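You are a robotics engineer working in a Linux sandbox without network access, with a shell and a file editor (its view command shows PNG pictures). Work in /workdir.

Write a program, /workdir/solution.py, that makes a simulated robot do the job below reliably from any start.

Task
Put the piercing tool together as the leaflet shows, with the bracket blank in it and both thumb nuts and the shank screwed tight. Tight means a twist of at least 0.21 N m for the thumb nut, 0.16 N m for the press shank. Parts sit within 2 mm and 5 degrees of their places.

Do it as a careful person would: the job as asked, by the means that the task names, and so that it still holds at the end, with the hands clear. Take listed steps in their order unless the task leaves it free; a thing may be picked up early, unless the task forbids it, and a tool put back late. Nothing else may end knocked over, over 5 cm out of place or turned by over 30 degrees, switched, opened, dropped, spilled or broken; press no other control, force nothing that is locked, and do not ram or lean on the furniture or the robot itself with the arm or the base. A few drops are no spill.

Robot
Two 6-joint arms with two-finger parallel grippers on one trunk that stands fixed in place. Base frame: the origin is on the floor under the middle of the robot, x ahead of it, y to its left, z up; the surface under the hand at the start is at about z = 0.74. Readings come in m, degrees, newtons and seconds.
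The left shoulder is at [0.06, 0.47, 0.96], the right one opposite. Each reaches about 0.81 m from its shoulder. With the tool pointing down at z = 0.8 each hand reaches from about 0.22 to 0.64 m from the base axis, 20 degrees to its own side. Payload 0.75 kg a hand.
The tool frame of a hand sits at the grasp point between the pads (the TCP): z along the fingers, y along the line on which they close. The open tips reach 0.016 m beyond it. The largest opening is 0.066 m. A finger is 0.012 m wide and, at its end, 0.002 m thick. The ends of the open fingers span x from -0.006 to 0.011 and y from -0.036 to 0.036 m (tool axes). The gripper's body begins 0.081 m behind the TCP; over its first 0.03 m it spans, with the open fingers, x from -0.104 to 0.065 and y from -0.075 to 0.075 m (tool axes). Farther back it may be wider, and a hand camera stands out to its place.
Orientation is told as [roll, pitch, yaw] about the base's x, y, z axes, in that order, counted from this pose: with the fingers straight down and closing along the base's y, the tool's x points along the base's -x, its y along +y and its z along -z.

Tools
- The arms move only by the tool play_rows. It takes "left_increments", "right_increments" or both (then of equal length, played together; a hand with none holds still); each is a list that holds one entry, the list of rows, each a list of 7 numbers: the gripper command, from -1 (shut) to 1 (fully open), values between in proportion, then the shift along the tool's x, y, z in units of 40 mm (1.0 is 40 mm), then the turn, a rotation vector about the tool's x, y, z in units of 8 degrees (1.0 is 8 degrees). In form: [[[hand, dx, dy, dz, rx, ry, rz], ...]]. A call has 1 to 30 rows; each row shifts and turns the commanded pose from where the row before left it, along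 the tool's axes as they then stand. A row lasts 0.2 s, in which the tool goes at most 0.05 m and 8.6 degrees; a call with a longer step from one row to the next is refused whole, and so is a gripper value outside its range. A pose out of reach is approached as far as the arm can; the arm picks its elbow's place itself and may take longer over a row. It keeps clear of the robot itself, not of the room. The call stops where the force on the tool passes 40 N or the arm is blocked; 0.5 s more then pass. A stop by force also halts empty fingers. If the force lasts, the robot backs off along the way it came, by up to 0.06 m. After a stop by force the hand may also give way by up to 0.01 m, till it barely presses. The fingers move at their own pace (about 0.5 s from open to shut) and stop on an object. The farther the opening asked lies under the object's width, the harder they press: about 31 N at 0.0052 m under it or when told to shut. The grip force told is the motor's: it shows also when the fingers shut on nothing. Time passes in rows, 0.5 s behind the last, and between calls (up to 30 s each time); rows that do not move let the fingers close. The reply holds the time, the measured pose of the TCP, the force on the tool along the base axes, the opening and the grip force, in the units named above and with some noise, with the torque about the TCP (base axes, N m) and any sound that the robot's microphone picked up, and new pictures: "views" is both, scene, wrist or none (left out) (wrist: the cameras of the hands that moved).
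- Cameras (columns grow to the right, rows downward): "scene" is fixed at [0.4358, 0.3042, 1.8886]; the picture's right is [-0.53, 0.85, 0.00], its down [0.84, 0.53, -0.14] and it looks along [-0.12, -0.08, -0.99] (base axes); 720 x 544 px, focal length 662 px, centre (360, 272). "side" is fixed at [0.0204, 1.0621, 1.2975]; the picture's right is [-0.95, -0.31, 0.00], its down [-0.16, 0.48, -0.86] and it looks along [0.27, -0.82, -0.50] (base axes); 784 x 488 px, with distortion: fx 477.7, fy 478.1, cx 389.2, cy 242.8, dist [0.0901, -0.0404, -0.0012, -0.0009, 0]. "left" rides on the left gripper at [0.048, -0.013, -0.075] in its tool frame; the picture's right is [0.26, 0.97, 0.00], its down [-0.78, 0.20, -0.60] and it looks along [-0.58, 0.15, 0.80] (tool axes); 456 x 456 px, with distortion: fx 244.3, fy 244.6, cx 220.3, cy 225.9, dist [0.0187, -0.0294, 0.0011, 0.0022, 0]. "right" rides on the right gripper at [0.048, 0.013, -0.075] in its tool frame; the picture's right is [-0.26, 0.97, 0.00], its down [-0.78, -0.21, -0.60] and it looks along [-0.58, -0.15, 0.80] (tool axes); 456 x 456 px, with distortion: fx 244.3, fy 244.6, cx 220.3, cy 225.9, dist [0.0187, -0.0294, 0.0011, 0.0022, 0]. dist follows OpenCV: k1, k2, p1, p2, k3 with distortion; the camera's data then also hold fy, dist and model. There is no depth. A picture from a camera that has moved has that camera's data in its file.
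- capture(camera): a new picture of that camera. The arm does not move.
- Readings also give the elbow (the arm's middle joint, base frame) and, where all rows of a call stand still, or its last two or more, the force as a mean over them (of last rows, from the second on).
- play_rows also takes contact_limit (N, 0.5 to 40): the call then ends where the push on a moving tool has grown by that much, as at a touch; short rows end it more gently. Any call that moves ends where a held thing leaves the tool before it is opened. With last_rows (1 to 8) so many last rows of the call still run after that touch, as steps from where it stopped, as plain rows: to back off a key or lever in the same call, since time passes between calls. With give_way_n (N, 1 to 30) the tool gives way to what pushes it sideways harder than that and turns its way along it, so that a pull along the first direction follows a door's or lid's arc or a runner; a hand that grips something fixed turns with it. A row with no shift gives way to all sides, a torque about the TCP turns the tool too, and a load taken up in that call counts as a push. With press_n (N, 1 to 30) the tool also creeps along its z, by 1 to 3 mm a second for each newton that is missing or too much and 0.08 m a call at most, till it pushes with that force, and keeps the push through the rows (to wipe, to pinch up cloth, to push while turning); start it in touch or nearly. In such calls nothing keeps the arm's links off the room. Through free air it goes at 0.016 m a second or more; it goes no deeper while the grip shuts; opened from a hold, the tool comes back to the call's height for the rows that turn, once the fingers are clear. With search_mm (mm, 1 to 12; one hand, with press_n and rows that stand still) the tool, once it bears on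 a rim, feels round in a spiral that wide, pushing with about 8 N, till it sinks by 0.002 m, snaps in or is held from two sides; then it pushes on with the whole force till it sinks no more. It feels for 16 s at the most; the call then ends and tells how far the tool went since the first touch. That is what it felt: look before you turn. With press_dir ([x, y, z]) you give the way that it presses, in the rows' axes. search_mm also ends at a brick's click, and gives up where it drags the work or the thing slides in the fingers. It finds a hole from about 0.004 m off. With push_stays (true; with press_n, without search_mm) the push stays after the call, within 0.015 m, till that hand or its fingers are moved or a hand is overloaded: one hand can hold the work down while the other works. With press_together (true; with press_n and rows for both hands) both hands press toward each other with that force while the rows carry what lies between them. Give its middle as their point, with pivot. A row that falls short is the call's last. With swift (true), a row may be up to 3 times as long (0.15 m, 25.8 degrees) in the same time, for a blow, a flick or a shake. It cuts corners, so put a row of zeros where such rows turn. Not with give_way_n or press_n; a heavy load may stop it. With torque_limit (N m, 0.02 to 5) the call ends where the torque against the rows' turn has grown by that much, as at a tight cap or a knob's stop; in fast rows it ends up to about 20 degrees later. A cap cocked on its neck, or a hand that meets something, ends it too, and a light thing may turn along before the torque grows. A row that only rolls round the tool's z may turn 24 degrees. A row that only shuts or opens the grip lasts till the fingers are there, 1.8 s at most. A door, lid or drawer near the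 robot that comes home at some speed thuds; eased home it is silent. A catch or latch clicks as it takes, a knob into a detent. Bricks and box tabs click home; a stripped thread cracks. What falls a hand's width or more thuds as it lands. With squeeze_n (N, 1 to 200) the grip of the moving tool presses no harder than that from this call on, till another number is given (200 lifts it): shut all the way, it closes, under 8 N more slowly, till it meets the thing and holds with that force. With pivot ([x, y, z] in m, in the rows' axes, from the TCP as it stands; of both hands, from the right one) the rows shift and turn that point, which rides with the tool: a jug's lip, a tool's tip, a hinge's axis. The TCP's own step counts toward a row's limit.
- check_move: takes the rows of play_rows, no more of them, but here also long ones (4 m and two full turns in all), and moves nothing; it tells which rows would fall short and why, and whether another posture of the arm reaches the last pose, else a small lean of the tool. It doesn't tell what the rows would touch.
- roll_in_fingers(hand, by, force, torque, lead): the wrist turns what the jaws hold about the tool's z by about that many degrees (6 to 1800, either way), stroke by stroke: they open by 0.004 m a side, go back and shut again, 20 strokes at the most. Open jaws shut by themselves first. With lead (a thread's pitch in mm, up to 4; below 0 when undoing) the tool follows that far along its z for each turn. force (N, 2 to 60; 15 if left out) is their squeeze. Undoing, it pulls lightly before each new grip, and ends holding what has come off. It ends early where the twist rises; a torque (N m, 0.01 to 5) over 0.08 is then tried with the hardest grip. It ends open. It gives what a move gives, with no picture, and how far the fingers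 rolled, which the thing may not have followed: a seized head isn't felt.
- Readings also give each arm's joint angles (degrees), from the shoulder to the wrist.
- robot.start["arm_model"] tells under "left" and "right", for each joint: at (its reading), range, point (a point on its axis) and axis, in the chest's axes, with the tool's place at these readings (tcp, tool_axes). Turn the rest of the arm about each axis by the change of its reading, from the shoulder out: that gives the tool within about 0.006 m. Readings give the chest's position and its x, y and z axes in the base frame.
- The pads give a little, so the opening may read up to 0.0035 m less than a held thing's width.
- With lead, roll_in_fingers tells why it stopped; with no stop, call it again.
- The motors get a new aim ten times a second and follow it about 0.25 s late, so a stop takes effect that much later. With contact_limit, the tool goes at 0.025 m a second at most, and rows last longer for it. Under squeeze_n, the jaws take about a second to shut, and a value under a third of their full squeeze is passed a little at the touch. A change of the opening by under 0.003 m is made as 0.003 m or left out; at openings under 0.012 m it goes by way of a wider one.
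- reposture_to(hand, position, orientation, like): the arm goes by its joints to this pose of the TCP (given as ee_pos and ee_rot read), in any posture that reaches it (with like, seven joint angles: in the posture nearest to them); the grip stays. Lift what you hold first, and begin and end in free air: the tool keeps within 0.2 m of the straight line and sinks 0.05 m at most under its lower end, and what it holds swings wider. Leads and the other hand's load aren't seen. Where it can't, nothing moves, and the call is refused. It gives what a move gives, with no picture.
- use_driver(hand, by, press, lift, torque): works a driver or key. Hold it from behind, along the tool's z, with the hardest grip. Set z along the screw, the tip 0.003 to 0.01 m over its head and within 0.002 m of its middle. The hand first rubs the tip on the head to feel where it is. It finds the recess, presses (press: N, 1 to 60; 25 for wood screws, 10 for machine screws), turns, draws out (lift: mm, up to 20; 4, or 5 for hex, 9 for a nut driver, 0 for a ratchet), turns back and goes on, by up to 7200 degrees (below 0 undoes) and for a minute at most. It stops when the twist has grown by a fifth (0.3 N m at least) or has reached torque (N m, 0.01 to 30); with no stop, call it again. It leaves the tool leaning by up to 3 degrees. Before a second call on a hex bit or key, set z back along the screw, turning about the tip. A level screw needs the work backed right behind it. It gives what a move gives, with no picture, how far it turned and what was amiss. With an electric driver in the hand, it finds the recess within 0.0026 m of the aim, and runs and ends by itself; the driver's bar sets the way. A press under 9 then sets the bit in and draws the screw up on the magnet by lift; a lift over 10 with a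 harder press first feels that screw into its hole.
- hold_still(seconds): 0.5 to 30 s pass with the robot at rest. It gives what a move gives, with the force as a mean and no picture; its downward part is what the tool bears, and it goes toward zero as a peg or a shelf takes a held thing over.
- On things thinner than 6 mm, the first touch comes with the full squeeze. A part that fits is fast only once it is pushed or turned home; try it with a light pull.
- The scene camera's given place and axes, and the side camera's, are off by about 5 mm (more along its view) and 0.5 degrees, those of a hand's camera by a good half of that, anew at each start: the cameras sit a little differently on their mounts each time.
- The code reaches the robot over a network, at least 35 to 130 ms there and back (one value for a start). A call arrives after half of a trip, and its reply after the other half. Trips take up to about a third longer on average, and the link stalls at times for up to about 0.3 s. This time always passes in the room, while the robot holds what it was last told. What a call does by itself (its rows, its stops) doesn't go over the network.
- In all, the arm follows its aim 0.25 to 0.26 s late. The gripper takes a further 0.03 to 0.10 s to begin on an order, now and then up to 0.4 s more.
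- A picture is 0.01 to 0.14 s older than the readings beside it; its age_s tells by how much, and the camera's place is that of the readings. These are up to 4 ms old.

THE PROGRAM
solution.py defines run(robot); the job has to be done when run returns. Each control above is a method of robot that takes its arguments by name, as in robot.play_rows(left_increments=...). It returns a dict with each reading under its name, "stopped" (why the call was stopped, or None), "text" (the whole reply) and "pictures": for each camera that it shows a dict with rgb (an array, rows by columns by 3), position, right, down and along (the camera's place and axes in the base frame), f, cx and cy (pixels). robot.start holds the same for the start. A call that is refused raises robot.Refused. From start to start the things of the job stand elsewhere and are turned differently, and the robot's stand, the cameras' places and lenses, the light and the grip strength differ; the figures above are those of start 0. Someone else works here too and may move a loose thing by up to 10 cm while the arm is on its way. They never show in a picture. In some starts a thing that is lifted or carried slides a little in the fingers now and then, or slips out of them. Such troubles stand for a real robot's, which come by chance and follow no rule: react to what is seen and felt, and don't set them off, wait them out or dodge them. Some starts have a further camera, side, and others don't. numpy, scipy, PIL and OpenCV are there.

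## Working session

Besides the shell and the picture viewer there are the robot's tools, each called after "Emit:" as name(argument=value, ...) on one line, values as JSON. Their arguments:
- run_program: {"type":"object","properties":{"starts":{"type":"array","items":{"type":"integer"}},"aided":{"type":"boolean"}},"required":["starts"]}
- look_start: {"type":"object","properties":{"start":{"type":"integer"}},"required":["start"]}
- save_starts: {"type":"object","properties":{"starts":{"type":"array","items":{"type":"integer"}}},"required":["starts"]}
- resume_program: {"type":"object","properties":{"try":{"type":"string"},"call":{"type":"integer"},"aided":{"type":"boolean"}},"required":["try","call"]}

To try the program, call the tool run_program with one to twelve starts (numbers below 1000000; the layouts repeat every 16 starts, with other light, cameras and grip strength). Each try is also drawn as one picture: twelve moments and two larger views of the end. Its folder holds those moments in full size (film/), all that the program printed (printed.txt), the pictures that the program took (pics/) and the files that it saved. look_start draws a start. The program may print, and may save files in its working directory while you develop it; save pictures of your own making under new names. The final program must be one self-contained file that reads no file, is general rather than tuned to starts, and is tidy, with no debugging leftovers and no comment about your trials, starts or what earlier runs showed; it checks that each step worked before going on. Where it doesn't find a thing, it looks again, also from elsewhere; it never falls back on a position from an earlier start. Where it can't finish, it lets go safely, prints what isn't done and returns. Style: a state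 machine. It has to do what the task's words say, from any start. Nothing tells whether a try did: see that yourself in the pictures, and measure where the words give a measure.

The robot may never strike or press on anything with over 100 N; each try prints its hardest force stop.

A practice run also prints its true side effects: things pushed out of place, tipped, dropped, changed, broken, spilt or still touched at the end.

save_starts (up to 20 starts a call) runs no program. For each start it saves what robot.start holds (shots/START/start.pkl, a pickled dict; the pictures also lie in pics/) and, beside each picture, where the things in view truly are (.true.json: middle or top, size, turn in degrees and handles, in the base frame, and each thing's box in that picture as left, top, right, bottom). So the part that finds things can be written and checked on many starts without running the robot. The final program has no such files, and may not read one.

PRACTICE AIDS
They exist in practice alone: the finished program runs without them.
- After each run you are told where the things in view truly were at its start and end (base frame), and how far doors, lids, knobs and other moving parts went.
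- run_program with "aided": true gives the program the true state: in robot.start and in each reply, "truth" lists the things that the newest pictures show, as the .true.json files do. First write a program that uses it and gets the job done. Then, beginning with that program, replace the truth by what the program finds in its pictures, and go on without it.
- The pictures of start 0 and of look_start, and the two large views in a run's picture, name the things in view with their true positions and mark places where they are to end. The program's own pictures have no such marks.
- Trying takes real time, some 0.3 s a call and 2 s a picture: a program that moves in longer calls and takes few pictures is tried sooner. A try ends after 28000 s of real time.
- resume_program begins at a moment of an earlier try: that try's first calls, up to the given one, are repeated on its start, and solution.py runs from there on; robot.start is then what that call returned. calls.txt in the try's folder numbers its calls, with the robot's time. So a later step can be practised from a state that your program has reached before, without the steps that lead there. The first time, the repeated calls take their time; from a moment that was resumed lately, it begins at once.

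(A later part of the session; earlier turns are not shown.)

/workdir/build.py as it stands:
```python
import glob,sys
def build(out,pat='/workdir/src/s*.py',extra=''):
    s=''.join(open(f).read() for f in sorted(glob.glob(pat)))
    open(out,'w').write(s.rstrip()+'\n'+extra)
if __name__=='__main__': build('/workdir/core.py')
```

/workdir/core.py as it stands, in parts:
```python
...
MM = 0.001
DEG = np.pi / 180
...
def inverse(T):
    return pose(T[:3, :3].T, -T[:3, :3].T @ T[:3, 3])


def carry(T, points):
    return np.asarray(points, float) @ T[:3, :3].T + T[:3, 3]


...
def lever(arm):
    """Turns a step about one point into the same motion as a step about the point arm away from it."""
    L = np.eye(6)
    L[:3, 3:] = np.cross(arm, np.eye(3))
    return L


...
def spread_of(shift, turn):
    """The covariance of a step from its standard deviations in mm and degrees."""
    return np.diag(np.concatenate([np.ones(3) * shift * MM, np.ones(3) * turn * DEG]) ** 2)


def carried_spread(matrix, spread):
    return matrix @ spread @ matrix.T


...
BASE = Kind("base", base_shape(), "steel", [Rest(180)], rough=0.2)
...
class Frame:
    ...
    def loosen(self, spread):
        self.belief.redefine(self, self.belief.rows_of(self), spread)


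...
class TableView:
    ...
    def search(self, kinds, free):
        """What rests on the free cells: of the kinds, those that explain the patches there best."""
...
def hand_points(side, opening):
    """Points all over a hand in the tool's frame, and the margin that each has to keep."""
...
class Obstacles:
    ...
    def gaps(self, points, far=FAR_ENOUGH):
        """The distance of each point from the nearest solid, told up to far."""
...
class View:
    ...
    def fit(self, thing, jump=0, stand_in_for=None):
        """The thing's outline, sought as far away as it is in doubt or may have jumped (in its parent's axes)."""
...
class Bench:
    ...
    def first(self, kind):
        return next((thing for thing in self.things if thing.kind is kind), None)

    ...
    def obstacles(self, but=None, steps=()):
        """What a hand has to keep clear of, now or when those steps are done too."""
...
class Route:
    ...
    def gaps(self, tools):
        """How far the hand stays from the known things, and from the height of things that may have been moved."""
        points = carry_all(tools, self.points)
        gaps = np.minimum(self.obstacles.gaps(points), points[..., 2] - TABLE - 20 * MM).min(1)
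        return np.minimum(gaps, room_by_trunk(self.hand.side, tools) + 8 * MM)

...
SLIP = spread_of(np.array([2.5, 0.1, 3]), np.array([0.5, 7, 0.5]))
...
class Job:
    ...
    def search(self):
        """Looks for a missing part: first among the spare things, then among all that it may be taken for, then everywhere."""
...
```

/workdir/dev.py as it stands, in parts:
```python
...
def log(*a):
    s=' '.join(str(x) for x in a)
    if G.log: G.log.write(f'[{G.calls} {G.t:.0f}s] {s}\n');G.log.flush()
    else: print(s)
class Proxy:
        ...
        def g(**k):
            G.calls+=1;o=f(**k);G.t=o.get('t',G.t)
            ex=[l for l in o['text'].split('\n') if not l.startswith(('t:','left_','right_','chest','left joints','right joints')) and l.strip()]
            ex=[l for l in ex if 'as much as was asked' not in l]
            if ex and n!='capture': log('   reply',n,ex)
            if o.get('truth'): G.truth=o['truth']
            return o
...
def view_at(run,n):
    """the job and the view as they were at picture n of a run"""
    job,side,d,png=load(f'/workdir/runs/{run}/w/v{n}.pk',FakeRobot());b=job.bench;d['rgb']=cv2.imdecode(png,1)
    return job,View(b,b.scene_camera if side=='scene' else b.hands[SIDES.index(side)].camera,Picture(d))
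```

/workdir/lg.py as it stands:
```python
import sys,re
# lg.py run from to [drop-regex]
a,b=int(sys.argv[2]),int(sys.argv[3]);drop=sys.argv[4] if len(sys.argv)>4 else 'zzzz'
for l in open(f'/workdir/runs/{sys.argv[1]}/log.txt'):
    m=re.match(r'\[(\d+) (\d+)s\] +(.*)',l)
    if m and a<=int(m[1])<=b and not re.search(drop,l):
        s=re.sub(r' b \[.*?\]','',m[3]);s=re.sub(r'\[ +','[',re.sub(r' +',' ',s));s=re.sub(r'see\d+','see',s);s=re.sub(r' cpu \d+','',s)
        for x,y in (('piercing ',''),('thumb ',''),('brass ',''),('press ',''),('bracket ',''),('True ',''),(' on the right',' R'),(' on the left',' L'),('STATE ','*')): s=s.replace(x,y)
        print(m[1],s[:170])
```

```bash
cd /workdir && cat dev.py | head -150; cat t_x.py | head -40
```

```text
"""development wrapper: logs, overlays, checkpoints"""
import sys,os,pickle,time,traceback,io,glob
sys.path.insert(0,'/workdir')
import core
from core import *
np.set_printoptions(precision=1,suppress=True,linewidth=200)
U=np.array([1e3]*3+[1/DEG]*3)
class G: calls=0; t=0; log=None; views=[]; n=0; job=None; truth=None; rec=[]
def log(*a):
    s=' '.join(str(x) for x in a)
    if G.log: G.log.write(f'[{G.calls} {G.t:.0f}s] {s}\n');G.log.flush()
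    else: print(s)
class Proxy:
    def __init__(s,r): s._r=r;s.start=r.start;s.Refused=r.Refused
    def __getattr__(s,n):
        f=getattr(s._r,n)
        def g(**k):
            G.calls+=1;o=f(**k);G.t=o.get('t',G.t)
            ex=[l for l in o['text'].split('\n') if not l.startswith(('t:','left_','right_','chest','left joints','right joints')) and l.strip()]
            ex=[l for l in ex if 'as much as was asked' not in l]
            if ex and n!='capture': log('   reply',n,ex)
            if o.get('truth'): G.truth=o['truth']
            return o
        return g
CONST={}
def consts():
    for k in core.KINDS:
        CONST['k'+k.name]=k
        for i,g in enumerate(k.grips+[k.ends]):
            if g: CONST[f'g{k.name}{i}']=g
        for i,r in enumerate(k.rests): CONST[f'r{k.name}{i}']=r
    for i,s in enumerate(core.STEPS): CONST[f's{i}']=s
consts();IDS={id(v):k for k,v in CONST.items()}
class Pk(pickle.Pickler):
    def persistent_id(s,o):
        if isinstance(o,Proxy) or getattr(o,'is_robot',0) is True: return 'robot'
        if isinstance(o,dict) and 'text' in o and 'stopped' in o: return 'reply'
        if isinstance(o,np.ndarray) and o.shape==MAP_SIZE and o.dtype==bool: return ('m',np.packbits(o).tobytes())
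        return IDS.get(id(o))
def save(o,f):
    import zlib;b=io.BytesIO();Pk(b).dump(o);open(f,'wb').write(zlib.compress(b.getvalue(),1))
def load(f,robot=None):
    import zlib
    class Un(pickle.Unpickler):
        def persistent_load(s,p):
            if isinstance(p,tuple): return np.unpackbits(np.frombuffer(p[1],np.uint8))[:MAP_SIZE[0]*MAP_SIZE[1]].reshape(MAP_SIZE)>0
            return robot if p=='robot' else getattr(robot,'start',None) if p=='reply' else CONST[p]
    return Un(io.BytesIO(zlib.decompress(open(f,'rb').read()))).load()
def wrap(owner,name):
    def deco(g):
        f=getattr(owner,name);setattr(owner,name,lambda *a,**k:g(f,*a,**k))
    return deco
@wrap(Picture,'__init__')
def _(f,p,d):
    f(p,d);p.data={k:v for k,v in d.items() if k!='rgb'}
@wrap(View,'__init__')
def _(f,v,*a):
    f(v,*a);v.id=G.calls;v.marks=[];flush();G.views=[v]
    if G.log and G.job: save((G.job,v.hand.side if v.hand else 'scene',v.picture.data,cv2.imencode('.png',v.picture.rgb.astype(np.uint8))[1]),f'w/v{v.id}.pk')
def overlay(v):
    a=cv2.resize(v.picture.rgb[:,:,::-1].astype(np.uint8),None,fx=2,fy=2,interpolation=cv2.INTER_CUBIC)
    a=cv2.LUT(a,(255*(np.arange(256)/255)**.75).astype(np.uint8))
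    for o in v.marks:
        for p,fd in zip(o.pixels,o.found):
            x,y=np.round(2*p+.5).astype(int)
            if 0<=x<a.shape[1]-1 and 0<=y<a.shape[0]-1: a[y:y+2,x:x+2]=(0,255,0) if fd>.4 else (0,0,255)
    cv2.putText(a,str(v.id),(8,30),0,1,(0,255,255),2);return a
def flush():
    for v in G.views:
        if G.log: cv2.imwrite(f'w/o{v.id}.jpg',overlay(v),[cv2.IMWRITE_JPEG_QUALITY,92])
    G.views=[]
@wrap(View,'fit')
def _(f,v,thing,*a,**k):
    o=f(v,thing,*a,**k);v.last=o;return o
@wrap(View,'observe')
def _(f,v,thing,*a,**k):
    E=thing.seen_from(v.camera)[0];r=f(v,thing,*a,**k);o=v.last
    if o:
        v.marks.append(o);R=(v.hand.pose[:3,:3].T if isinstance(thing.parent,Hand) else np.eye(3))@v.camera.pose[:3,:3]
        log(f'   see{v.id} {thing.kind.name} {r} {o.share:.2f} n{o.spans.sum():.0f} d{length(o.deviation):.1f}'+' JUMP'*bool(o.jumped),axes_change(R)@between(E,o.pose)*U)
    return r
def tname(t):
    x,y,a=t.place;return f"{t.kind.name.replace('piercing ','').replace('brass ','').replace('thumb ','').replace('wooden ','').replace('bracket ','').replace('press ','')}{'/'*t.kind.rests.index(t.rest)}({x*1e3:.0f},{y*1e3:.0f}"+(f",{a/DEG:.0f})" if t.rest.period else ")")
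@wrap(Bench,'survey')
def _(f,b,v,*a,**k):
    old=list(b.things);t0=time.process_time();r=f(b,v,*a,**k)
    log(f'   survey{v.id} {time.process_time()-t0:.1f}s +',' '.join(tname(t) for t in b.things if t not in old),'-',' '.join(tname(t) for t in old if t not in b.things));return r
@wrap(Planner,'_cheapest_leg')
def _(f,p,*a,**k):
    l=f(p,*a,**k)
    log(f'   plan {tname(p.thing)}',l and f"{l.hand.side} {'' if l.grip is p.kind.grip else 'OTHER '}{'SKEW '*bool(l.skew)}lean {np.arctan2(-l.grasp[0,2],-l.grasp[2,2])/DEG:.0f} cost {l.cost:.1f} stop {l.stop and (p.kind.rests.index(l.stop[0]),np.array(l.stop[1])*[1e3,1e3,1/DEG])}");return l
@wrap(Arm,'follow')
def _(f,h,path,*a,**k):
    q0=h.joints;r=f(h,path,*a,**k);T=tool_at(h.side,path[-1]);d=length(T[:3,3]-tool_at(h.side,q0)[:3,3])
    G.rec.append(dict(call=G.calls,side=h.side,q0=q0,goal=path[-1],q=h.joints,aim=h.aim,bias=h.bias.copy(),heading=h.heading,k=k,a=a,r=r,f=h.force))
    log(f'   move {h.side[0]} {d*1e3:.1f} off',between(T,h.read_pose)*U,'F',h.force,'b',h.bias/DEG,*k.values(),r[:18] if r else '');return r
@wrap(Arm,'set_opening')
def _(f,h,o,**k):
    r=f(h,o,**k);log(f'   grip {h.side[0]} {o*1e3:.1f} -> {h.opening*1e3:.1f}',h.reply[h.side+'_grasp_force'],k or '');return r
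@wrap(Job,'swing_to')
def _(f,j,a):
    a0=j.angle;r=f(j,a);h=j.leg.hand;e=h.pose[:3,:3].T@miss(h,j.tool_on_screw(a))*1e3
    log(f'   roll {(a-a0)/DEG:.0f} -> {a/DEG:.0f} tw {h.twist:.2f} o {h.opening*1e3:.1f}',e,r or '');return r
@wrap(Arm,'rest')
def _(f,h,rows=1,**k):
    r=f(h,rows,**k)
    if rows==3: log(f'   mean {h.twist:.2f}')
    return r
@wrap(Job,'begin_step')
def _(f,j):
    t=getattr(j,'placed',None)
    if t and j.steps is not None:
        s=STEPS[len(STEPS)-len(j.steps)-1];S=j.bench.fitted(s.host).pose@s.seat
        log(f'DONE {s.name} tries {j.tries} misses {len(j.misses)} strokes {j.strokes}',between(S,t.pose)[:3]*1e3,f'tilt {tilt_of(t.pose)/DEG:.1f}')
    f(j)
@wrap(Job,'watch_held')
def _(f,j,v):
    r=f(j,v);t=v.hand.held
    if G.truth:
        T=G.truth['things'] if isinstance(G.truth,dict) else G.truth
        c=[x for x in T if x['name']==t.kind.name and length(t.middle-x['centre'])<.04]
        ref=[(x,o) for x in T for o in j.bench.things if o.parent is j.bench.first(BASE) and o.kind in(PUNCH_PLATE,TOP_PLATE) and x['name']==o.kind.name]
        if c: log('   truth tilt',c[0]['tilt'],f'mine {tilt_of(t.pose)/DEG:.1f} err',(t.middle-c[0]['centre'])*1e3,*[('ref',(o.middle-x['centre'])*1e3) for x,o in ref[:1]])
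    return r
@wrap(Bench,'note_touch')
def _(f,b,t,h,g):
    log(f'   touch {t.kind.name} {g*1e3:.1f}');f(b,t,h,g)
def _print(*a):
    log('PRINT',*a);print(f'[{G.calls}]',' '.join(map(str,a))[:110])
core.print=_print
def go(robot,resume=None,until=None,first=None,hook=None):
    os.makedirs('w',exist_ok=True);G.log=open('log.txt','w');R=Proxy(robot)
    if resume:
        job,name,G.calls=load(resume,R);name=first or name
        for k,v in dict(ready=True,early_carries=0,giving_up=False,searches=0,strokes=0,pulls=0,stiff_strokes=0,angle=0,failures=[],misses=[],placed=None).items(): job.__dict__.setdefault(k,v)
        for h in job.bench.hands:
            if h.side+'_joint angles' in robot.start: h.note(robot.start)
    else: job,name=Job(R),'take_stock'
    G.job=job;state=getattr(job,name)
    if hook: hook(job)
    try:
        while state:
            name=state.__name__;save((job,name,G.calls),f'w/c{G.calls}_{name}.pk')
            log('STATE',name,job.steps[0].name if job.steps else '',f'cpu {time.process_time():.0f}')
            if until and until(job,name): break
            state=job.advance(state) if hasattr(job,'advance') else state()
    except Exception as e:
        log('EXC',traceback.format_exc());print('EXC',repr(e)[:200],traceback.format_exc().split('\n')[-4].strip()[:90])
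    finally:
        flush();pickle.dump(G.rec,open('rec.pkl','wb'))
from t_plan import *
for s in range(16):
    b=bench_for(s,0)
    for t in b.loose():
        if t.kind is DIE_PLATE:
            p=Planner(b,t,STEPS[0]);l=p.first_leg();print(s,tname(t),l.hand.side,'%.1f'%l.cost,l.grip.width,l.stop is not None,'tilt %.0f'%(tilt_of(l.grasp)/DEG),end=' | ')
            for g in t.kind.grips:
                c=p.seat_costs(l.hand.side,g,g.tools);i,j=np.unravel_index(c.argmin(),c.shape);T=b.seat_of(STEPS[0])@spins(t.kind,True)[j]@g.tools[i]
                print('%.1f tilt %.0f load %.1f'%(c.min(),tilt_of(T)/DEG,shoulder_load(joints_for(l.hand.side,T),7)),end='; ')
            print()
```

```bash
cd /workdir && sed -n 150,200p dev.py; cat > t_x.py <<'E'
from dev import *
from t_plan import FakeRobot
import sys
run=sys.argv[1]
for n in map(int,sys.argv[2:]):
    job,v=view_at(run,n);b=job.bench;h=v.hand
    pts,mg=hand_points(h.side,h.opening);P=carry(h.pose,pts);ob=b.obstacles();g=ob.gaps(P[None])[0]
    B=inverse(b.first(BASE).pose)
    print(n,'tool in base',carry(B@h.pose,np.zeros(3))*1e3,'z',(B@h.pose)[:3,2]*100,'x',(B@h.pose)[:3,0]*100,'q',h.joints/DEG)
    for k in np.argsort(g)[:3]: print('    %.1f'%(g[k]*1e3),pts[k]*1e3,carry(B,P[k])*1e3)
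    for e in(1,-1): print('   post top in tool',carry(inverse(h.pose)@b.first(BASE).pose,np.array([e*84,0,115.7])*MM)*1e3)
E
python t_x.py 026_start18 98 157 163 197 203 209
```

```text
        flush();pickle.dump(G.rec,open('rec.pkl','wb'))
        print('end',name,job.steps[0].name if job.steps else 'ALL',f'calls {G.calls} t {G.t:.0f} cpu {time.process_time():.0f}')

class FakeRobot:
    is_robot=True;start=None
def view_at(run,n):
    """the job and the view as they were at picture n of a run"""
    job,side,d,png=load(f'/workdir/runs/{run}/w/v{n}.pk',FakeRobot());b=job.bench;d['rgb']=cv2.imdecode(png,1)
    return job,View(b,b.scene_camera if side=='scene' else b.hands[SIDES.index(side)].camera,Picture(d))
98 tool in base [57.   2.7 59.8] z [-23.7   6.1 -97. ] x [-93.3  26.3  24.5] q [ 40.   64.6  34.2   5.4  68.9 144.6]
    1.2 [-18.   11.4 -29.3] [83.8  7.2 83.7]
    1.6 [-20.   11.9 -35. ] [87.2  6.8 88.8]
    2.4 [-16.   10.9 -23.6] [80.4  7.6 78.7]
   post top in tool [-12.2   4.4 -60.8]
   post top in tool [144.5 -41.  -20.9]
157 tool in base [51.9  1.4 59.6] z [-24.6   6.1 -96.7] x [-93.2  25.8  25.3] q [ 40.3  65.1  33.2   5.6  68.8 144.7]
    0.2 [-20.   12.2 -35. ] [82.4  5.8 88.3]
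    2.0 [-18.   11.7 -29.3] [79.   6.2 83.3]
    4.7 [-16.   11.1 -23.6] [75.5  6.5 78.3]
   post top in tool [-16.1   6.8 -62.3]
   post top in tool [140.6 -37.7 -20.9]
163 tool in base [52.5  2.7 56.6] z [-41.2  10.4 -90.5] x [-87.2  24.5  42.5] q [ 38.1  56.6  53.   15.8  50.6 135.5]
    0.6 [-18.   11.7 -29.3] [83.3  6.5 75.3]
    1.1 [-20.   12.2 -35. ] [87.6  6.  79.6]
    2.7 [-16.   11.1 -23.6] [79.1  7.1 71. ]
   post top in tool [ -3.    5.1 -66.8]
   post top in tool [143.4 -39.6   2.4]
197 tool in base [51.3  1.4 60.5] z [-24.5   6.7 -96.7] x [-93.3  25.7  25.4] q [ 40.4  64.8  33.5   5.4  68.5 144.8]
    0.1 [-20.   12.2 -35. ] [81.8  5.6 89.2]
    2.2 [-18.   11.7 -29.3] [78.4  6.  84.2]
    4.5 [-26.   16.3 -48. ] [ 91.6   7.2 100.3]
   post top in tool [-16.8   7.4 -61.5]
   post top in tool [139.9 -37.2 -20.4]
203 tool in base [49.5  0.9 57.1] z [-24.    6.2 -96.9] x [-93.5  25.2  24.8] q [ 40.6  66.   31.6   5.2  69.5 144.8]
    1.0 [-20.   12.2 -35. ] [79.8  5.5 86. ]
    3.1 [  9.5 -12.3  10.8] [34.9 -8.  49. ]
    3.1 [-26.   16.3 -48. ] [89.6  7.1 97.1]
   post top in tool [-18.    7.9 -65.1]
   post top in tool [139.2 -35.7 -24.8]
209 tool in base [57.2  2.5 57.5] z [-40.   10.5 -91. ] x [-87.4  25.6  41.4] q [ 37.9  56.   53.9  15.1  50.8 136.3]
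    0.7 [-16.   11.1 -23.6] [83.6  6.6 72.2]
    1.3 [-18.   11.7 -29.3] [87.8  6.1 76.6]
    2.6 [-14.   10.6 -17.8] [79.4  7.2 67.8]
   post top in tool [ -0.    4.4 -64. ]
   post top in tool [146.8 -42.1   3.3]
```

```bash
cd /workdir && cat > t_jump.py <<'E'
from dev import *
import re
def covered(o):
    m=np.zeros((o.picture.height,o.picture.width),np.uint8)
    k=o.found>0.4
    half=o.normals[k][:,::-1]*[1,-1]*o.spans[k,None]/2
    cv2.polylines(m,np.round(16*np.stack([o.pixels[k]-half,o.pixels[k]+half],1)).astype(np.int32),False,1,3,cv2.LINE_8,4)
    return m.sum()
for d in sorted(glob.glob('runs/02[456]_start*')):
    run=os.path.basename(d)
    for l in open(d+'/log.txt'):
        m=re.search(r'see(\d+) (.*) (True|False) .* JUMP (\[.*\])',l)
        if not m: continue
        n=int(m[1])
        try: job,v=view_at(run,n)
        except Exception as e: continue
        if not v.hand or not v.hand.held or v.hand.held.kind.name!=m[2]: continue
        t=v.hand.held;pivot=lever(t.local[:3,3]-job.leg.grip.pad);t.loosen(carried_spread(pivot,spread_of(.05,.15)))
        a=v.fit(t,carried_spread(pivot,SLIP));b=v.fit(t)
        print(run,n,m[2],m[4],'wide %.2f %d still %.2f %d ratio %.2f'%(a.share,covered(a),b.share,covered(b),covered(b)/covered(a)),'' if a.jumped else 'nojump')
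E
python t_jump.py 2>&1 | sed 's/_start/s/; s/  */ /g' | cut -c1-140
```

```text
024s11 110 die bush [ 2. -0.3 -1.4 -0. 5.4 0.1] wide 0.63 624 still 0.59 558 ratio 0.89 
024s11 151 die bush [ 2. -0.4 -1.8 1. 4.4 0.3] wide 0.81 720 still 0.72 523 ratio 0.73 
024s11 160 die bush [ 1.9 -0.5 -1.2 0.6 5.2 0.3] wide 0.81 813 still 0.69 604 ratio 0.74 
024s11 173 die bush [ 2. 0.4 0.5 -0.6 7. -0.2] wide 0.74 632 still 0.63 518 ratio 0.82 
024s11 177 die bush [ -5.2 0.1 -0.3 -0.3 -20.7 -0.3] wide 0.82 586 still 0.50 569 ratio 0.97 
024s13 320 die bush [ -4.1 0.2 0.8 0.4 -14. 0.6] wide 0.84 549 still 0.79 684 ratio 1.25 
024s14 61 die plate [-0.3 0. -0.1 0. 1.3 -0.1] wide 0.83 6641 still 0.75 6438 ratio 0.97 
024s14 78 die plate [ 0.4 0. 0.3 0.1 1.9 -0.1] wide 0.82 6737 still 0.78 6230 ratio 0.92 
024s14 166 die bush [-0.5 0.1 -1.6 0.2 -4.8 0.2] wide 0.75 540 still 0.71 509 ratio 0.94 
024s14 179 die bush [ 0.7 -0. 3.4 0.2 8.7 -0. ] wide 0.89 530 still 0.76 521 ratio 0.98 
024s14 183 die bush [ 2. -0.4 -3.2 0.5 2.2 0.4] wide 0.81 588 still 0.72 441 ratio 0.75 
024s14 205 die bush [-1.6 0. -0.2 -0.1 -6.6 -0.2] wide 0.82 565 still 0.82 564 ratio 1.00 
024s14 255 bracket blank [-0.4 0. 0.1 -0.1 -1.8 0.1] wide 0.81 2327 still 0.80 2359 ratio 1.01 
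024s2 288 die plate [-0.5 0.2 -0.4 -0.3 -1. -0.2] wide 0.83 7115 still 0.82 6826 ratio 0.96 
024s2 370 die plate [-0.3 -0.1 5.3 0.1 5.7 0.3] wide 0.82 6788 still 0.50 4285 ratio 0.63 
024s2 446 die plate [ 3.5 -0.2 2.6 0.3 15.7 0.4] wide 0.78 7421 still 0.28 2252 ratio 0.30 
024s3 251 die bush [-1. 0.3 2.6 0.3 1.8 0. ] wide 0.86 657 still 0.78 720 ratio 1.10 
024s3 266 die bush [ 2.2 0.3 -2. -1.5 4.5 0. ] wide 0.84 720 still 0.81 628 ratio 0.87 
024s3 270 die bush [-2. -0.1 1.5 0.6 -4.6 0.2] wide 0.81 666 still 0.58 507 ratio 0.76 
024s3 363 die bush [ 1.1 0.3 -0.7 -1.2 2.6 0. ] wide 0.85 717 still 0.79 678 ratio 0.95 
024s3 792 die bush [ 1.2 -0.1 -0.7 0. 2.8 0. ] wide 0.81 693 still 0.67 518 ratio 0.75 
024s3 801 die bush [-1.6 0.2 1.6 -0. -2.9 0. ] wide 0.81 633 still 0.59 477 ratio 0.75 
024s5 296 die bush [-0.8 0.5 2.4 -0.5 2. -0.1] wide 0.92 714 still 0.82 747 ratio 1.05 
024s5 403 die bush [ 1. 0.3 -0.9 -1.5 2.6 0. ] wide 0.84 726 still 0.82 673 ratio 0.93 
024s5 407 die bush [-1.1 -0.1 1. 0.8 -2.7 0.2] wide 0.78 713 still 0.69 559 ratio 0.78 
024s5 667 die bush [ 1.4 -0.3 -0.7 0.6 3.8 0.1] wide 0.82 700 still 0.81 645 ratio 0.92 
024s5 673 die bush [-1.7 0.1 0.9 -0.2 -4.4 -0.1] wide 0.81 652 still 0.63 589 ratio 0.90 
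024s5 679 die bush [ 1.9 -0.1 -1.6 -0.4 4.3 0.1] wide 0.82 720 still 0.82 670 ratio 0.93 
024s5 892 die spring [-3.2 0.2 -0.5 -0.5 -5.4 -0.2] wide 0.76 1552 still 0.74 1645 ratio 1.06 
024s5 896 die spring [ 3. -0. 0.4 0.2 5. 0. ] wide 0.78 1627 still 0.70 1488 ratio 0.91 
024s5 902 die spring [-5.2 0.1 -0.7 -0.1 -8.3 -0. ] wide 0.77 1435 still 0.73 1526 ratio 1.06 
024s5 913 die spring [ 5.1 -0.3 -0.3 0.2 6.6 0.1] wide 0.75 1465 still 0.74 1416 ratio 0.97 
024s5 921 die spring [-4.1 0.2 -0.1 -0.2 -5.8 -0.1] wide 0.78 1311 still 0.78 1579 ratio 1.20 
024s5 925 die spring [ 4. 0.1 0.5 -0.1 6.4 -0.1] wide 0.77 1560 still 0.74 1415 ratio 0.91 
024s5 1099 piercing punch [ 2.2 -0.8 -5.5 0.1 5.2 -0.4] wide 0.86 1534 still 0.83 1503 ratio 0.98 
024s6 249 die bush [-0.3 0.3 2.1 -0.3 1.9 -0.1] wide 0.79 727 still 0.71 724 ratio 1.00 
024s6 255 die bush [ 2.1 -0.1 -1. -0.3 5.9 0.1] wide 0.76 670 still 0.73 614 ratio 0.92 
024s6 307 die bush [-2.3 0.7 3. -0.5 -1.5 0.2] wide 0.93 805 still 0.90 822 ratio 1.02 
024s6 538 bracket blank [-0.4 -0.5 2.6 1.3 -1.8 0.6] wide 0.82 3056 still 0.54 2278 ratio 0.75 
024s6 674 die spring [-1.1 0.7 2.8 -0.4 0.1 -0.1] wide 0.68 1489 still 0.69 1506 ratio 1.01 nojump
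024s6 858 piercing punch [ 0.9 -0.2 -2.4 -0.1 -0.9 0.1] wide 0.81 1388 still 0.79 1343 ratio 0.97 
024s6 869 piercing punch [-0.9 -0.1 0.3 -0.4 -3.6 0.3] wide 0.75 1192 still 0.75 1125 ratio 0.94 
024s6 1226 thumb nut [-2.6 0. 0.1 -0.5 1. 0. ] wide 0.65 1126 still 0.64 1116 ratio 0.99 
024s6 1472 press shank [-2.7 -1.2 -1.5 -1.1 -0.5 2.6] wide 0.82 2124 still 0.82 2128 ratio 1.00 
024s7 175 die bush [ 1.1 -0.1 -0.5 -0.1 3. 0. ] wide 0.70 682 still 0.61 579 ratio 0.85 
024s7 186 die bush [-1.3 0. 1.1 0.5 -2.7 0.1] wide 0.68 631 still 0.57 596 ratio 0.94 
024s7 229 die bush [ 1.6 -0.5 -0.9 1.3 4.1 -0.1] wide 0.65 596 still 0.65 617 ratio 1.04 nojump
024s7 233 die bush [-1.9 0.2 1.2 -0.1 -4.6 0. ] wide 0.58 561 still 0.37 389 ratio 0.69 
024s7 302 die bush [ 1.7 -0. -0.7 -0.4 5.2 0.1] wide 0.75 711 still 0.71 679 ratio 0.95 
024s7 342 die bush [ 1.8 -0.2 -1.4 -0.3 4.4 0.1] wide 0.76 676 still 0.69 623 ratio 0.92 
024s8 153 die bush [-0.2 -0.1 11.5 -0. 0.4 -0. ] wide 0.37 242 still 0.37 254 ratio 1.05 nojump
024s8 161 die bush [ 1.6 0.2 -1.8 -0.7 2.4 0. ] wide 0.47 539 still 0.42 463 ratio 0.86 
024s8 161 die bush [ 1.2 0.4 -0.4 -1.5 4.5 0. ] wide 0.47 539 still 0.42 463 ratio 0.86 
024s8 167 die bush [ 1. -0.3 -0.3 1. 3.9 -0. ] wide 0.50 470 still 0.41 469 ratio 1.00 
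024s8 182 die bush [ 2.9 -0.8 -2.4 1.2 6.6 -0.2] wide 0.58 683 still 0.55 573 ratio 0.84 
024s8 188 die bush [-3.5 0.5 1.9 -1. -9.5 -0. ] wide 0.50 536 still 0.34 382 ratio 0.71 
024s8 315 die bush [ 1.3 -0.1 -0.1 -0. 4.5 0. ] wide 0.70 686 still 0.67 632 ratio 0.92 
024s8 328 die bush [-1.6 0.1 1. -0.3 -4.1 -0.1] wide 0.67 625 still 0.51 482 ratio 0.77 
024s8 384 die bush [ 0.5 -0.1 12.5 -0.2 7.7 0.1] wide 0.51 349 still 0.50 341 ratio 0.98 nojump
024s8 396 die bush [ 0.4 -0. 12.7 -0.2 7.7 0.1] wide 0.47 354 still 0.45 358 ratio 1.01 nojump
024s8 401 die bush [ 1.4 -0.5 -0.3 1. 4.7 0. ] wide 0.61 610 still 0.59 552 ratio 0.90 
024s8 444 die bush [-0.5 0.6 4. 0.8 2.8 0.1] wide 0.89 558 still 0.85 572 ratio 1.03 
024s8 446 die bush [ 3.5 -0. -0.6 0.7 11. -0. ] wide 0.82 639 still 0.75 475 ratio 0.74 
024s8 450 die bush [ -2.4 -0.2 -3.6 -0.1 -15.4 -0.3] wide 0.87 584 still 0.53 440 ratio 0.75 
024s8 475 die bush [ -2.6 0.3 -0.4 0.2 -10.2 0.3] wide 0.81 586 still 0.80 631 ratio 1.08 
024s8 479 die bush [ 1.6 0.1 -0.2 0.2 5.3 -0.1] wide 0.86 644 still 0.84 648 ratio 1.01 nojump
024s8 818 piercing punch [ 1.7 0.2 3.1 0.6 4.9 -1.5] wide 0.78 1080 still 0.73 1158 ratio 1.07 
024s8 820 piercing punch [ 0.1 -0. -4.1 -0.1 -3.7 0.1] wide 0.82 1274 still 0.77 1174 ratio 0.92 
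024s8 873 piercing punch [ -8.5 -1.3 3.4 1.5 -10. -1.2] wide 0.63 1044 still 0.35 589 ratio 0.56 
024s8 1025 thumb nut [-1.5 -0.2 0.5 0.2 -0.5 -0. ] wide 0.78 1559 still 0.75 1532 ratio 0.98 
024s9 97 die bush [ 0.8 0.2 0. -0. 3.1 -0. ] wide 0.70 640 still 0.64 640 ratio 1.00 
024s9 208 die bush [ 1.4 -0.1 -0.8 0. 3.7 0. ] wide 0.66 663 still 0.61 560 ratio 0.84 
024s9 219 die bush [-1.8 0.2 1.5 -0.5 -3.6 -0. ] wide 0.62 582 still 0.42 423 ratio 0.73 
024s9 259 die bush [-0.8 0.3 2.2 -0.3 2. -0.1] wide 0.81 681 still 0.73 675 ratio 0.99 
024s9 710 piercing punch [ 4.5 -1. -0.9 0.5 3.8 -0.5] wide 0.73 1207 still 0.54 956 ratio 0.79 
024s9 724 piercing punch [ 1.5 0.4 -2.6 -0.2 1.3 0.2] wide 0.82 1092 still 0.80 1013 ratio 0.93 
024s9 836 thumb nut [-1. 0.1 -0.3 0. 1.2 -0. ] wide 0.74 1284 still 0.62 1197 ratio 0.93 
024s9 1409 press shank [-2.4 0. -3.4 0.3 -2.1 0.1] wide 0.78 2268 still 0.25 677 ratio 0.30 
Traceback (most recent call last):
 File "/workdir/t_jump.py", line 11, in <module>
 for l in open(d+'/log.txt'):
 ~~~~^^^^^^^^^^^^^^
FileNotFoundError: [Errno 2] No such file or directory: 'runs/025s10/log.txt'
```

```bash
cd /workdir && sed -i "s#runs/02\[456\]_start\*#runs/026_start1[68]#" t_jump.py && python t_jump.py 2>&1 | sed 's/_start/s/; s/  */ /g' | cut -c1-140 | head -24; cat ed.py
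```

```text
026s16 54 die plate [ 0.4 0. -0.1 -0. 1.3 0.2] wide 0.67 6926 still 0.67 6735 ratio 0.97 
026s16 85 die bush [ 2.8 0.2 -0.9 0.2 18.6 -0.3] wide 0.79 732 still 0.26 222 ratio 0.30 
026s18 98 die bush [ -4.3 -0.6 0.8 0.2 -13.8 -0.5] wide 0.85 549 still 0.77 660 ratio 1.20 
026s18 103 die bush [ 4.2 0.3 -1.1 -0.6 12.8 -0.2] wide 0.87 653 still 0.80 509 ratio 0.78 
026s18 128 die bush [ 1.4 -0.1 -0.6 0.5 5.2 0.1] wide 0.87 772 still 0.75 663 ratio 0.86 
026s18 133 die bush [ 4. -0.3 3.5 0.7 14.9 -0.1] wide 0.88 834 still 0.32 322 ratio 0.39 
026s18 157 die bush [ -3.6 -0.2 1.1 -0.6 -10.6 -0.5] wide 0.82 609 still 0.77 703 ratio 1.15 
026s18 163 die bush [-1.2 -0.3 0.2 0.3 -4.3 0.1] wide 0.87 611 still 0.85 613 ratio 1.00 nojump
026s18 203 die bush [ -3.4 -0.3 1.3 -0.3 -10.2 -0.5] wide 0.85 570 still 0.78 660 ratio 1.16 
026s18 222 die bush [ 1.8 0.1 -0.1 -0.1 6.8 -0.1] wide 0.82 589 still 0.83 534 ratio 0.91 
026s18 224 die bush [-0.3 0.3 -2.4 0.7 -7.7 0.7] wide 0.78 600 still 0.73 594 ratio 0.99 
026s18 302 die bush [ 1.6 -0.1 0.8 -0.3 7.8 0.2] wide 0.79 622 still 0.76 607 ratio 0.98 
026s18 308 die bush [-2. 0.1 -0.9 -0.3 -9. -0. ] wide 0.78 557 still 0.68 562 ratio 1.01 
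026s18 485 die bush [ 0.7 0.1 -1.7 0.4 -1.6 0.3] wide 0.84 615 still 0.77 541 ratio 0.88 
026s18 542 die bush [ -4.2 -0.2 0.7 0.1 -14.3 -0.2] wide 0.85 561 still 0.75 666 ratio 1.19 
026s18 547 die bush [ 4.2 -0. -0.6 0. 14.3 0. ] wide 0.89 752 still 0.87 533 ratio 0.71 
026s18 573 die bush [ -3.3 -0.3 1.1 -0.1 -10.2 -0.3] wide 0.86 573 still 0.84 716 ratio 1.25 
026s18 620 die bush [ -3.1 -0.2 0.9 -0.2 -10. -0.3] wide 0.83 550 still 0.76 661 ratio 1.20 
026s18 626 die bush [ 3.2 -0.2 -0.9 1. 10.1 0.2] wide 0.89 730 still 0.82 545 ratio 0.75 
026s18 647 die bush [ -3.3 -0.3 1. -0.1 -10.7 -0.4] wide 0.84 558 still 0.80 695 ratio 1.25 
def sub(f,a,b,n=1):
    import glob
    f=glob.glob('/workdir/src/'+f+'*.py')[0] if f[0]=='s' and f[1].isdigit() else f
    s=open(f).read();assert s.count(a)>=1,(f,a);assert n==0 or s.count(a)==1,('many',f,a);open(f,'w').write(s.replace(a,b))
def between_marks(f,a,b,new):
    import glob
    f=glob.glob('/workdir/src/'+f+'*.py')[0] if f[0]=='s' and f[1].isdigit() else f
    s=open(f).read();i=s.index(a);j=s.index(b,i+1) if b else len(s);open(f,'w').write(s[:i]+new+s[j:])
```

```bash
cd /workdir && for r in runs/026_start* runs/024_start*; do echo -n "${r#runs/}: "; awk '/STATE choose/{exit} /see[0-9]+ base/{printf "%s/%s/%s ", $6,substr($7,2),$8}' $r/log.txt; echo; done | cut -c1-200; python lg.py 026_start28 0 22 "move|grip" | cut -c1-200
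```

```text
026_start16: 0.86/1244/d0.7 0.88/1440/d1.1 0.88/1615/d1.5 0.84/2106/d1.9 0.83/1816/d1.8 0.83/2046/d1.3 0.82/1516/d1.1 0.86/1244/d0.2 
026_start18: 0.88/1244/d1.0 0.79/1880/d3.1 0.84/1851/d1.7 0.86/1767/d2.0 0.81/1878/d4.0 0.88/1553/d3.7 0.87/2233/d3.3 0.87/1244/d0.4 
026_start19: 0.89/1383/d0.5 0.88/1570/d2.4 0.86/1620/d0.9 0.79/2119/d1.1 0.87/1285/d1.9 0.87/1417/d1.8 0.85/2308/d1.0 0.89/1383/d0.2 0.82/183/d1.8 0.75/560/d2.1 
026_start23: 0.87/1230/d1.0 0.79/2024/d2.3 0.79/1684/d2.1 0.84/2035/d2.0 0.86/1772/d1.3 0.87/1966/d1.0 0.85/1476/d1.6 0.87/1230/d0.2 
026_start26: 0.89/1058/d1.7 0.85/1681/d1.6 0.90/1521/d1.3 0.90/1791/d1.4 0.87/1340/d2.9 0.87/1477/d1.6 0.87/2212/d0.7 0.89/1058/d0.3 0.89/984/d1.5 
026_start28: 0.35/1246/d3.6 0.36/1486/d4.3 0.21/1887/d3.2 0.75/1712/d4.9 0.63/1962/d4.7 0.60/1512/d5.2 0.56/881/d2.0 0.26/169/d3.7 0.63/1039/d3.8 0.75/157/d4.3 0.13/982/d1.6 
026_start29: 0.91/890/d1.7 0.86/1792/d1.8 0.87/1507/d0.6 0.89/1854/d1.1 0.90/1493/d1.2 0.85/1473/d2.3 0.87/2393/d1.1 0.90/890/d0.4 0.84/426/d1.3 
026_start31: 0.87/1029/d1.8 0.89/1567/d1.9 0.88/1602/d2.6 0.84/2140/d1.7 0.89/1351/d3.3 0.85/1420/d1.8 0.87/2403/d1.0 0.86/1029/d1.7 
024_start10: 0.90/916/d1.2 0.86/1423/d2.3 0.84/1988/d1.2 0.89/1579/d1.3 0.86/1301/d2.3 0.86/1594/d1.7 0.84/2281/d0.9 0.90/930/d0.5 0.82/210/d2.1 0.87/1815/d2.4 
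024_start11: 0.91/956/d1.8 0.81/2074/d2.3 0.82/1687/d1.9 0.83/2071/d1.6 0.87/1695/d2.0 0.86/1994/d1.1 0.82/1507/d1.9 0.91/981/d0.4 0.90/1065/d1.3 0.81/231/d2.6 0.91/420/d1.0 
024_start12: 0.90/1007/d1.2 0.88/1434/d2.2 0.90/1676/d1.1 0.86/2142/d1.4 0.82/1612/d4.4 0.83/2041/d1.8 0.84/1523/d1.1 0.90/1007/d0.5 0.87/184/d2.8 0.80/941/d2.0 
024_start13: 0.88/1266/d0.5 0.85/1836/d1.9 0.88/1506/d0.9 0.87/1761/d1.3 0.90/1530/d1.6 0.84/1468/d2.4 0.88/2379/d1.0 0.88/1266/d0.3 
024_start14: 0.85/1183/d1.3 0.85/1398/d1.3 0.87/1477/d1.0 0.77/2091/d1.5 0.86/1343/d1.4 0.86/1516/d1.5 0.80/2095/d0.9 0.84/1183/d0.1 
024_start2: 0.90/1266/d2.1 0.80/1826/d2.4 0.85/1554/d1.7 0.87/2109/d1.9 0.81/1936/d3.7 0.89/1620/d1.6 0.86/2185/d1.4 0.90/1267/d0.5 
024_start3: 0.85/1283/d2.7 0.88/1580/d1.5 0.86/1629/d1.1 0.82/2145/d1.7 0.83/1709/d2.3 0.85/2035/d1.7 0.86/1539/d1.0 0.84/1284/d0.4 
024_start5: 0.86/1234/d0.8 0.79/1952/d1.8 0.79/1701/d1.7 0.82/2055/d0.9 0.92/1512/d2.7 0.89/1403/d2.0 0.88/2397/d1.3 0.86/1233/d0.2 
024_start6: 0.88/1176/d1.6 0.88/1542/d1.4 0.87/1582/d1.2 0.82/2127/d1.7 0.89/1394/d0.9 0.87/1468/d2.0 0.87/2375/d1.2 0.87/1176/d0.4 
024_start7: 0.92/888/d1.4 0.83/2002/d2.1 0.85/1670/d2.3 0.86/2054/d2.1 0.91/1494/d1.5 0.88/1469/d2.1 0.88/2384/d1.1 0.92/888/d0.3 
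024_start8: 0.86/872/d0.9 0.88/1569/d2.6 0.87/1615/d1.2 0.84/2132/d1.3 0.87/1350/d2.0 0.82/1396/d1.6 0.83/2270/d1.1 0.86/872/d0.4 0.90/1247/d1.3 
024_start9: 0.90/1150/d1.7 0.85/1514/d1.3 0.83/1606/d1.2 0.75/2161/d1.3 0.88/1355/d1.9 0.83/1407/d1.5 0.86/2412/d1.0 0.90/1151/d0.4 
0 *take_stock die plate
5 survey5 3.6s + leaflet(592,123,-80) punch plate(552,516,91) shank/(309,-180,-104) nut(430,-233) die spring(463,436) nut(322,-51) spacer(448,569) punch/(375,-83,-95) punch
7 survey7 1.6s + shank/(380,57,-175) - 
10 survey10 1.1s + - 
12 survey12 2.5s + base(438,181,-80) die plate(285,239,131) blank(292,435,84) punch/(380,189,-89) - 
16 see base False 0.35 n1246 d3.6 [74. 19.4 37.3 2.8 -7.6 2.5]
16 see leaflet 0.99 n578 d1.7 [1.8 6.5 0.2 -1.3 -2.6 2.8]
18 see base False 0.36 n1486 d4.3 [26.1 -10.9 -2.5 -0.2 -1.4 -7.9]
18 see leaflet 1.00 n451 d2.6 [-9.1 13.8 8.6 1.1 -0.8 1.5]
20 see base False 0.21 n1887 d3.2 [39. 8.3 5.1 0.3 -0.3 0.6]
20 see leaflet 0.95 n682 d2.3 [9.2 -8.7 1.3 0.2 -0.8 -1.1]
```

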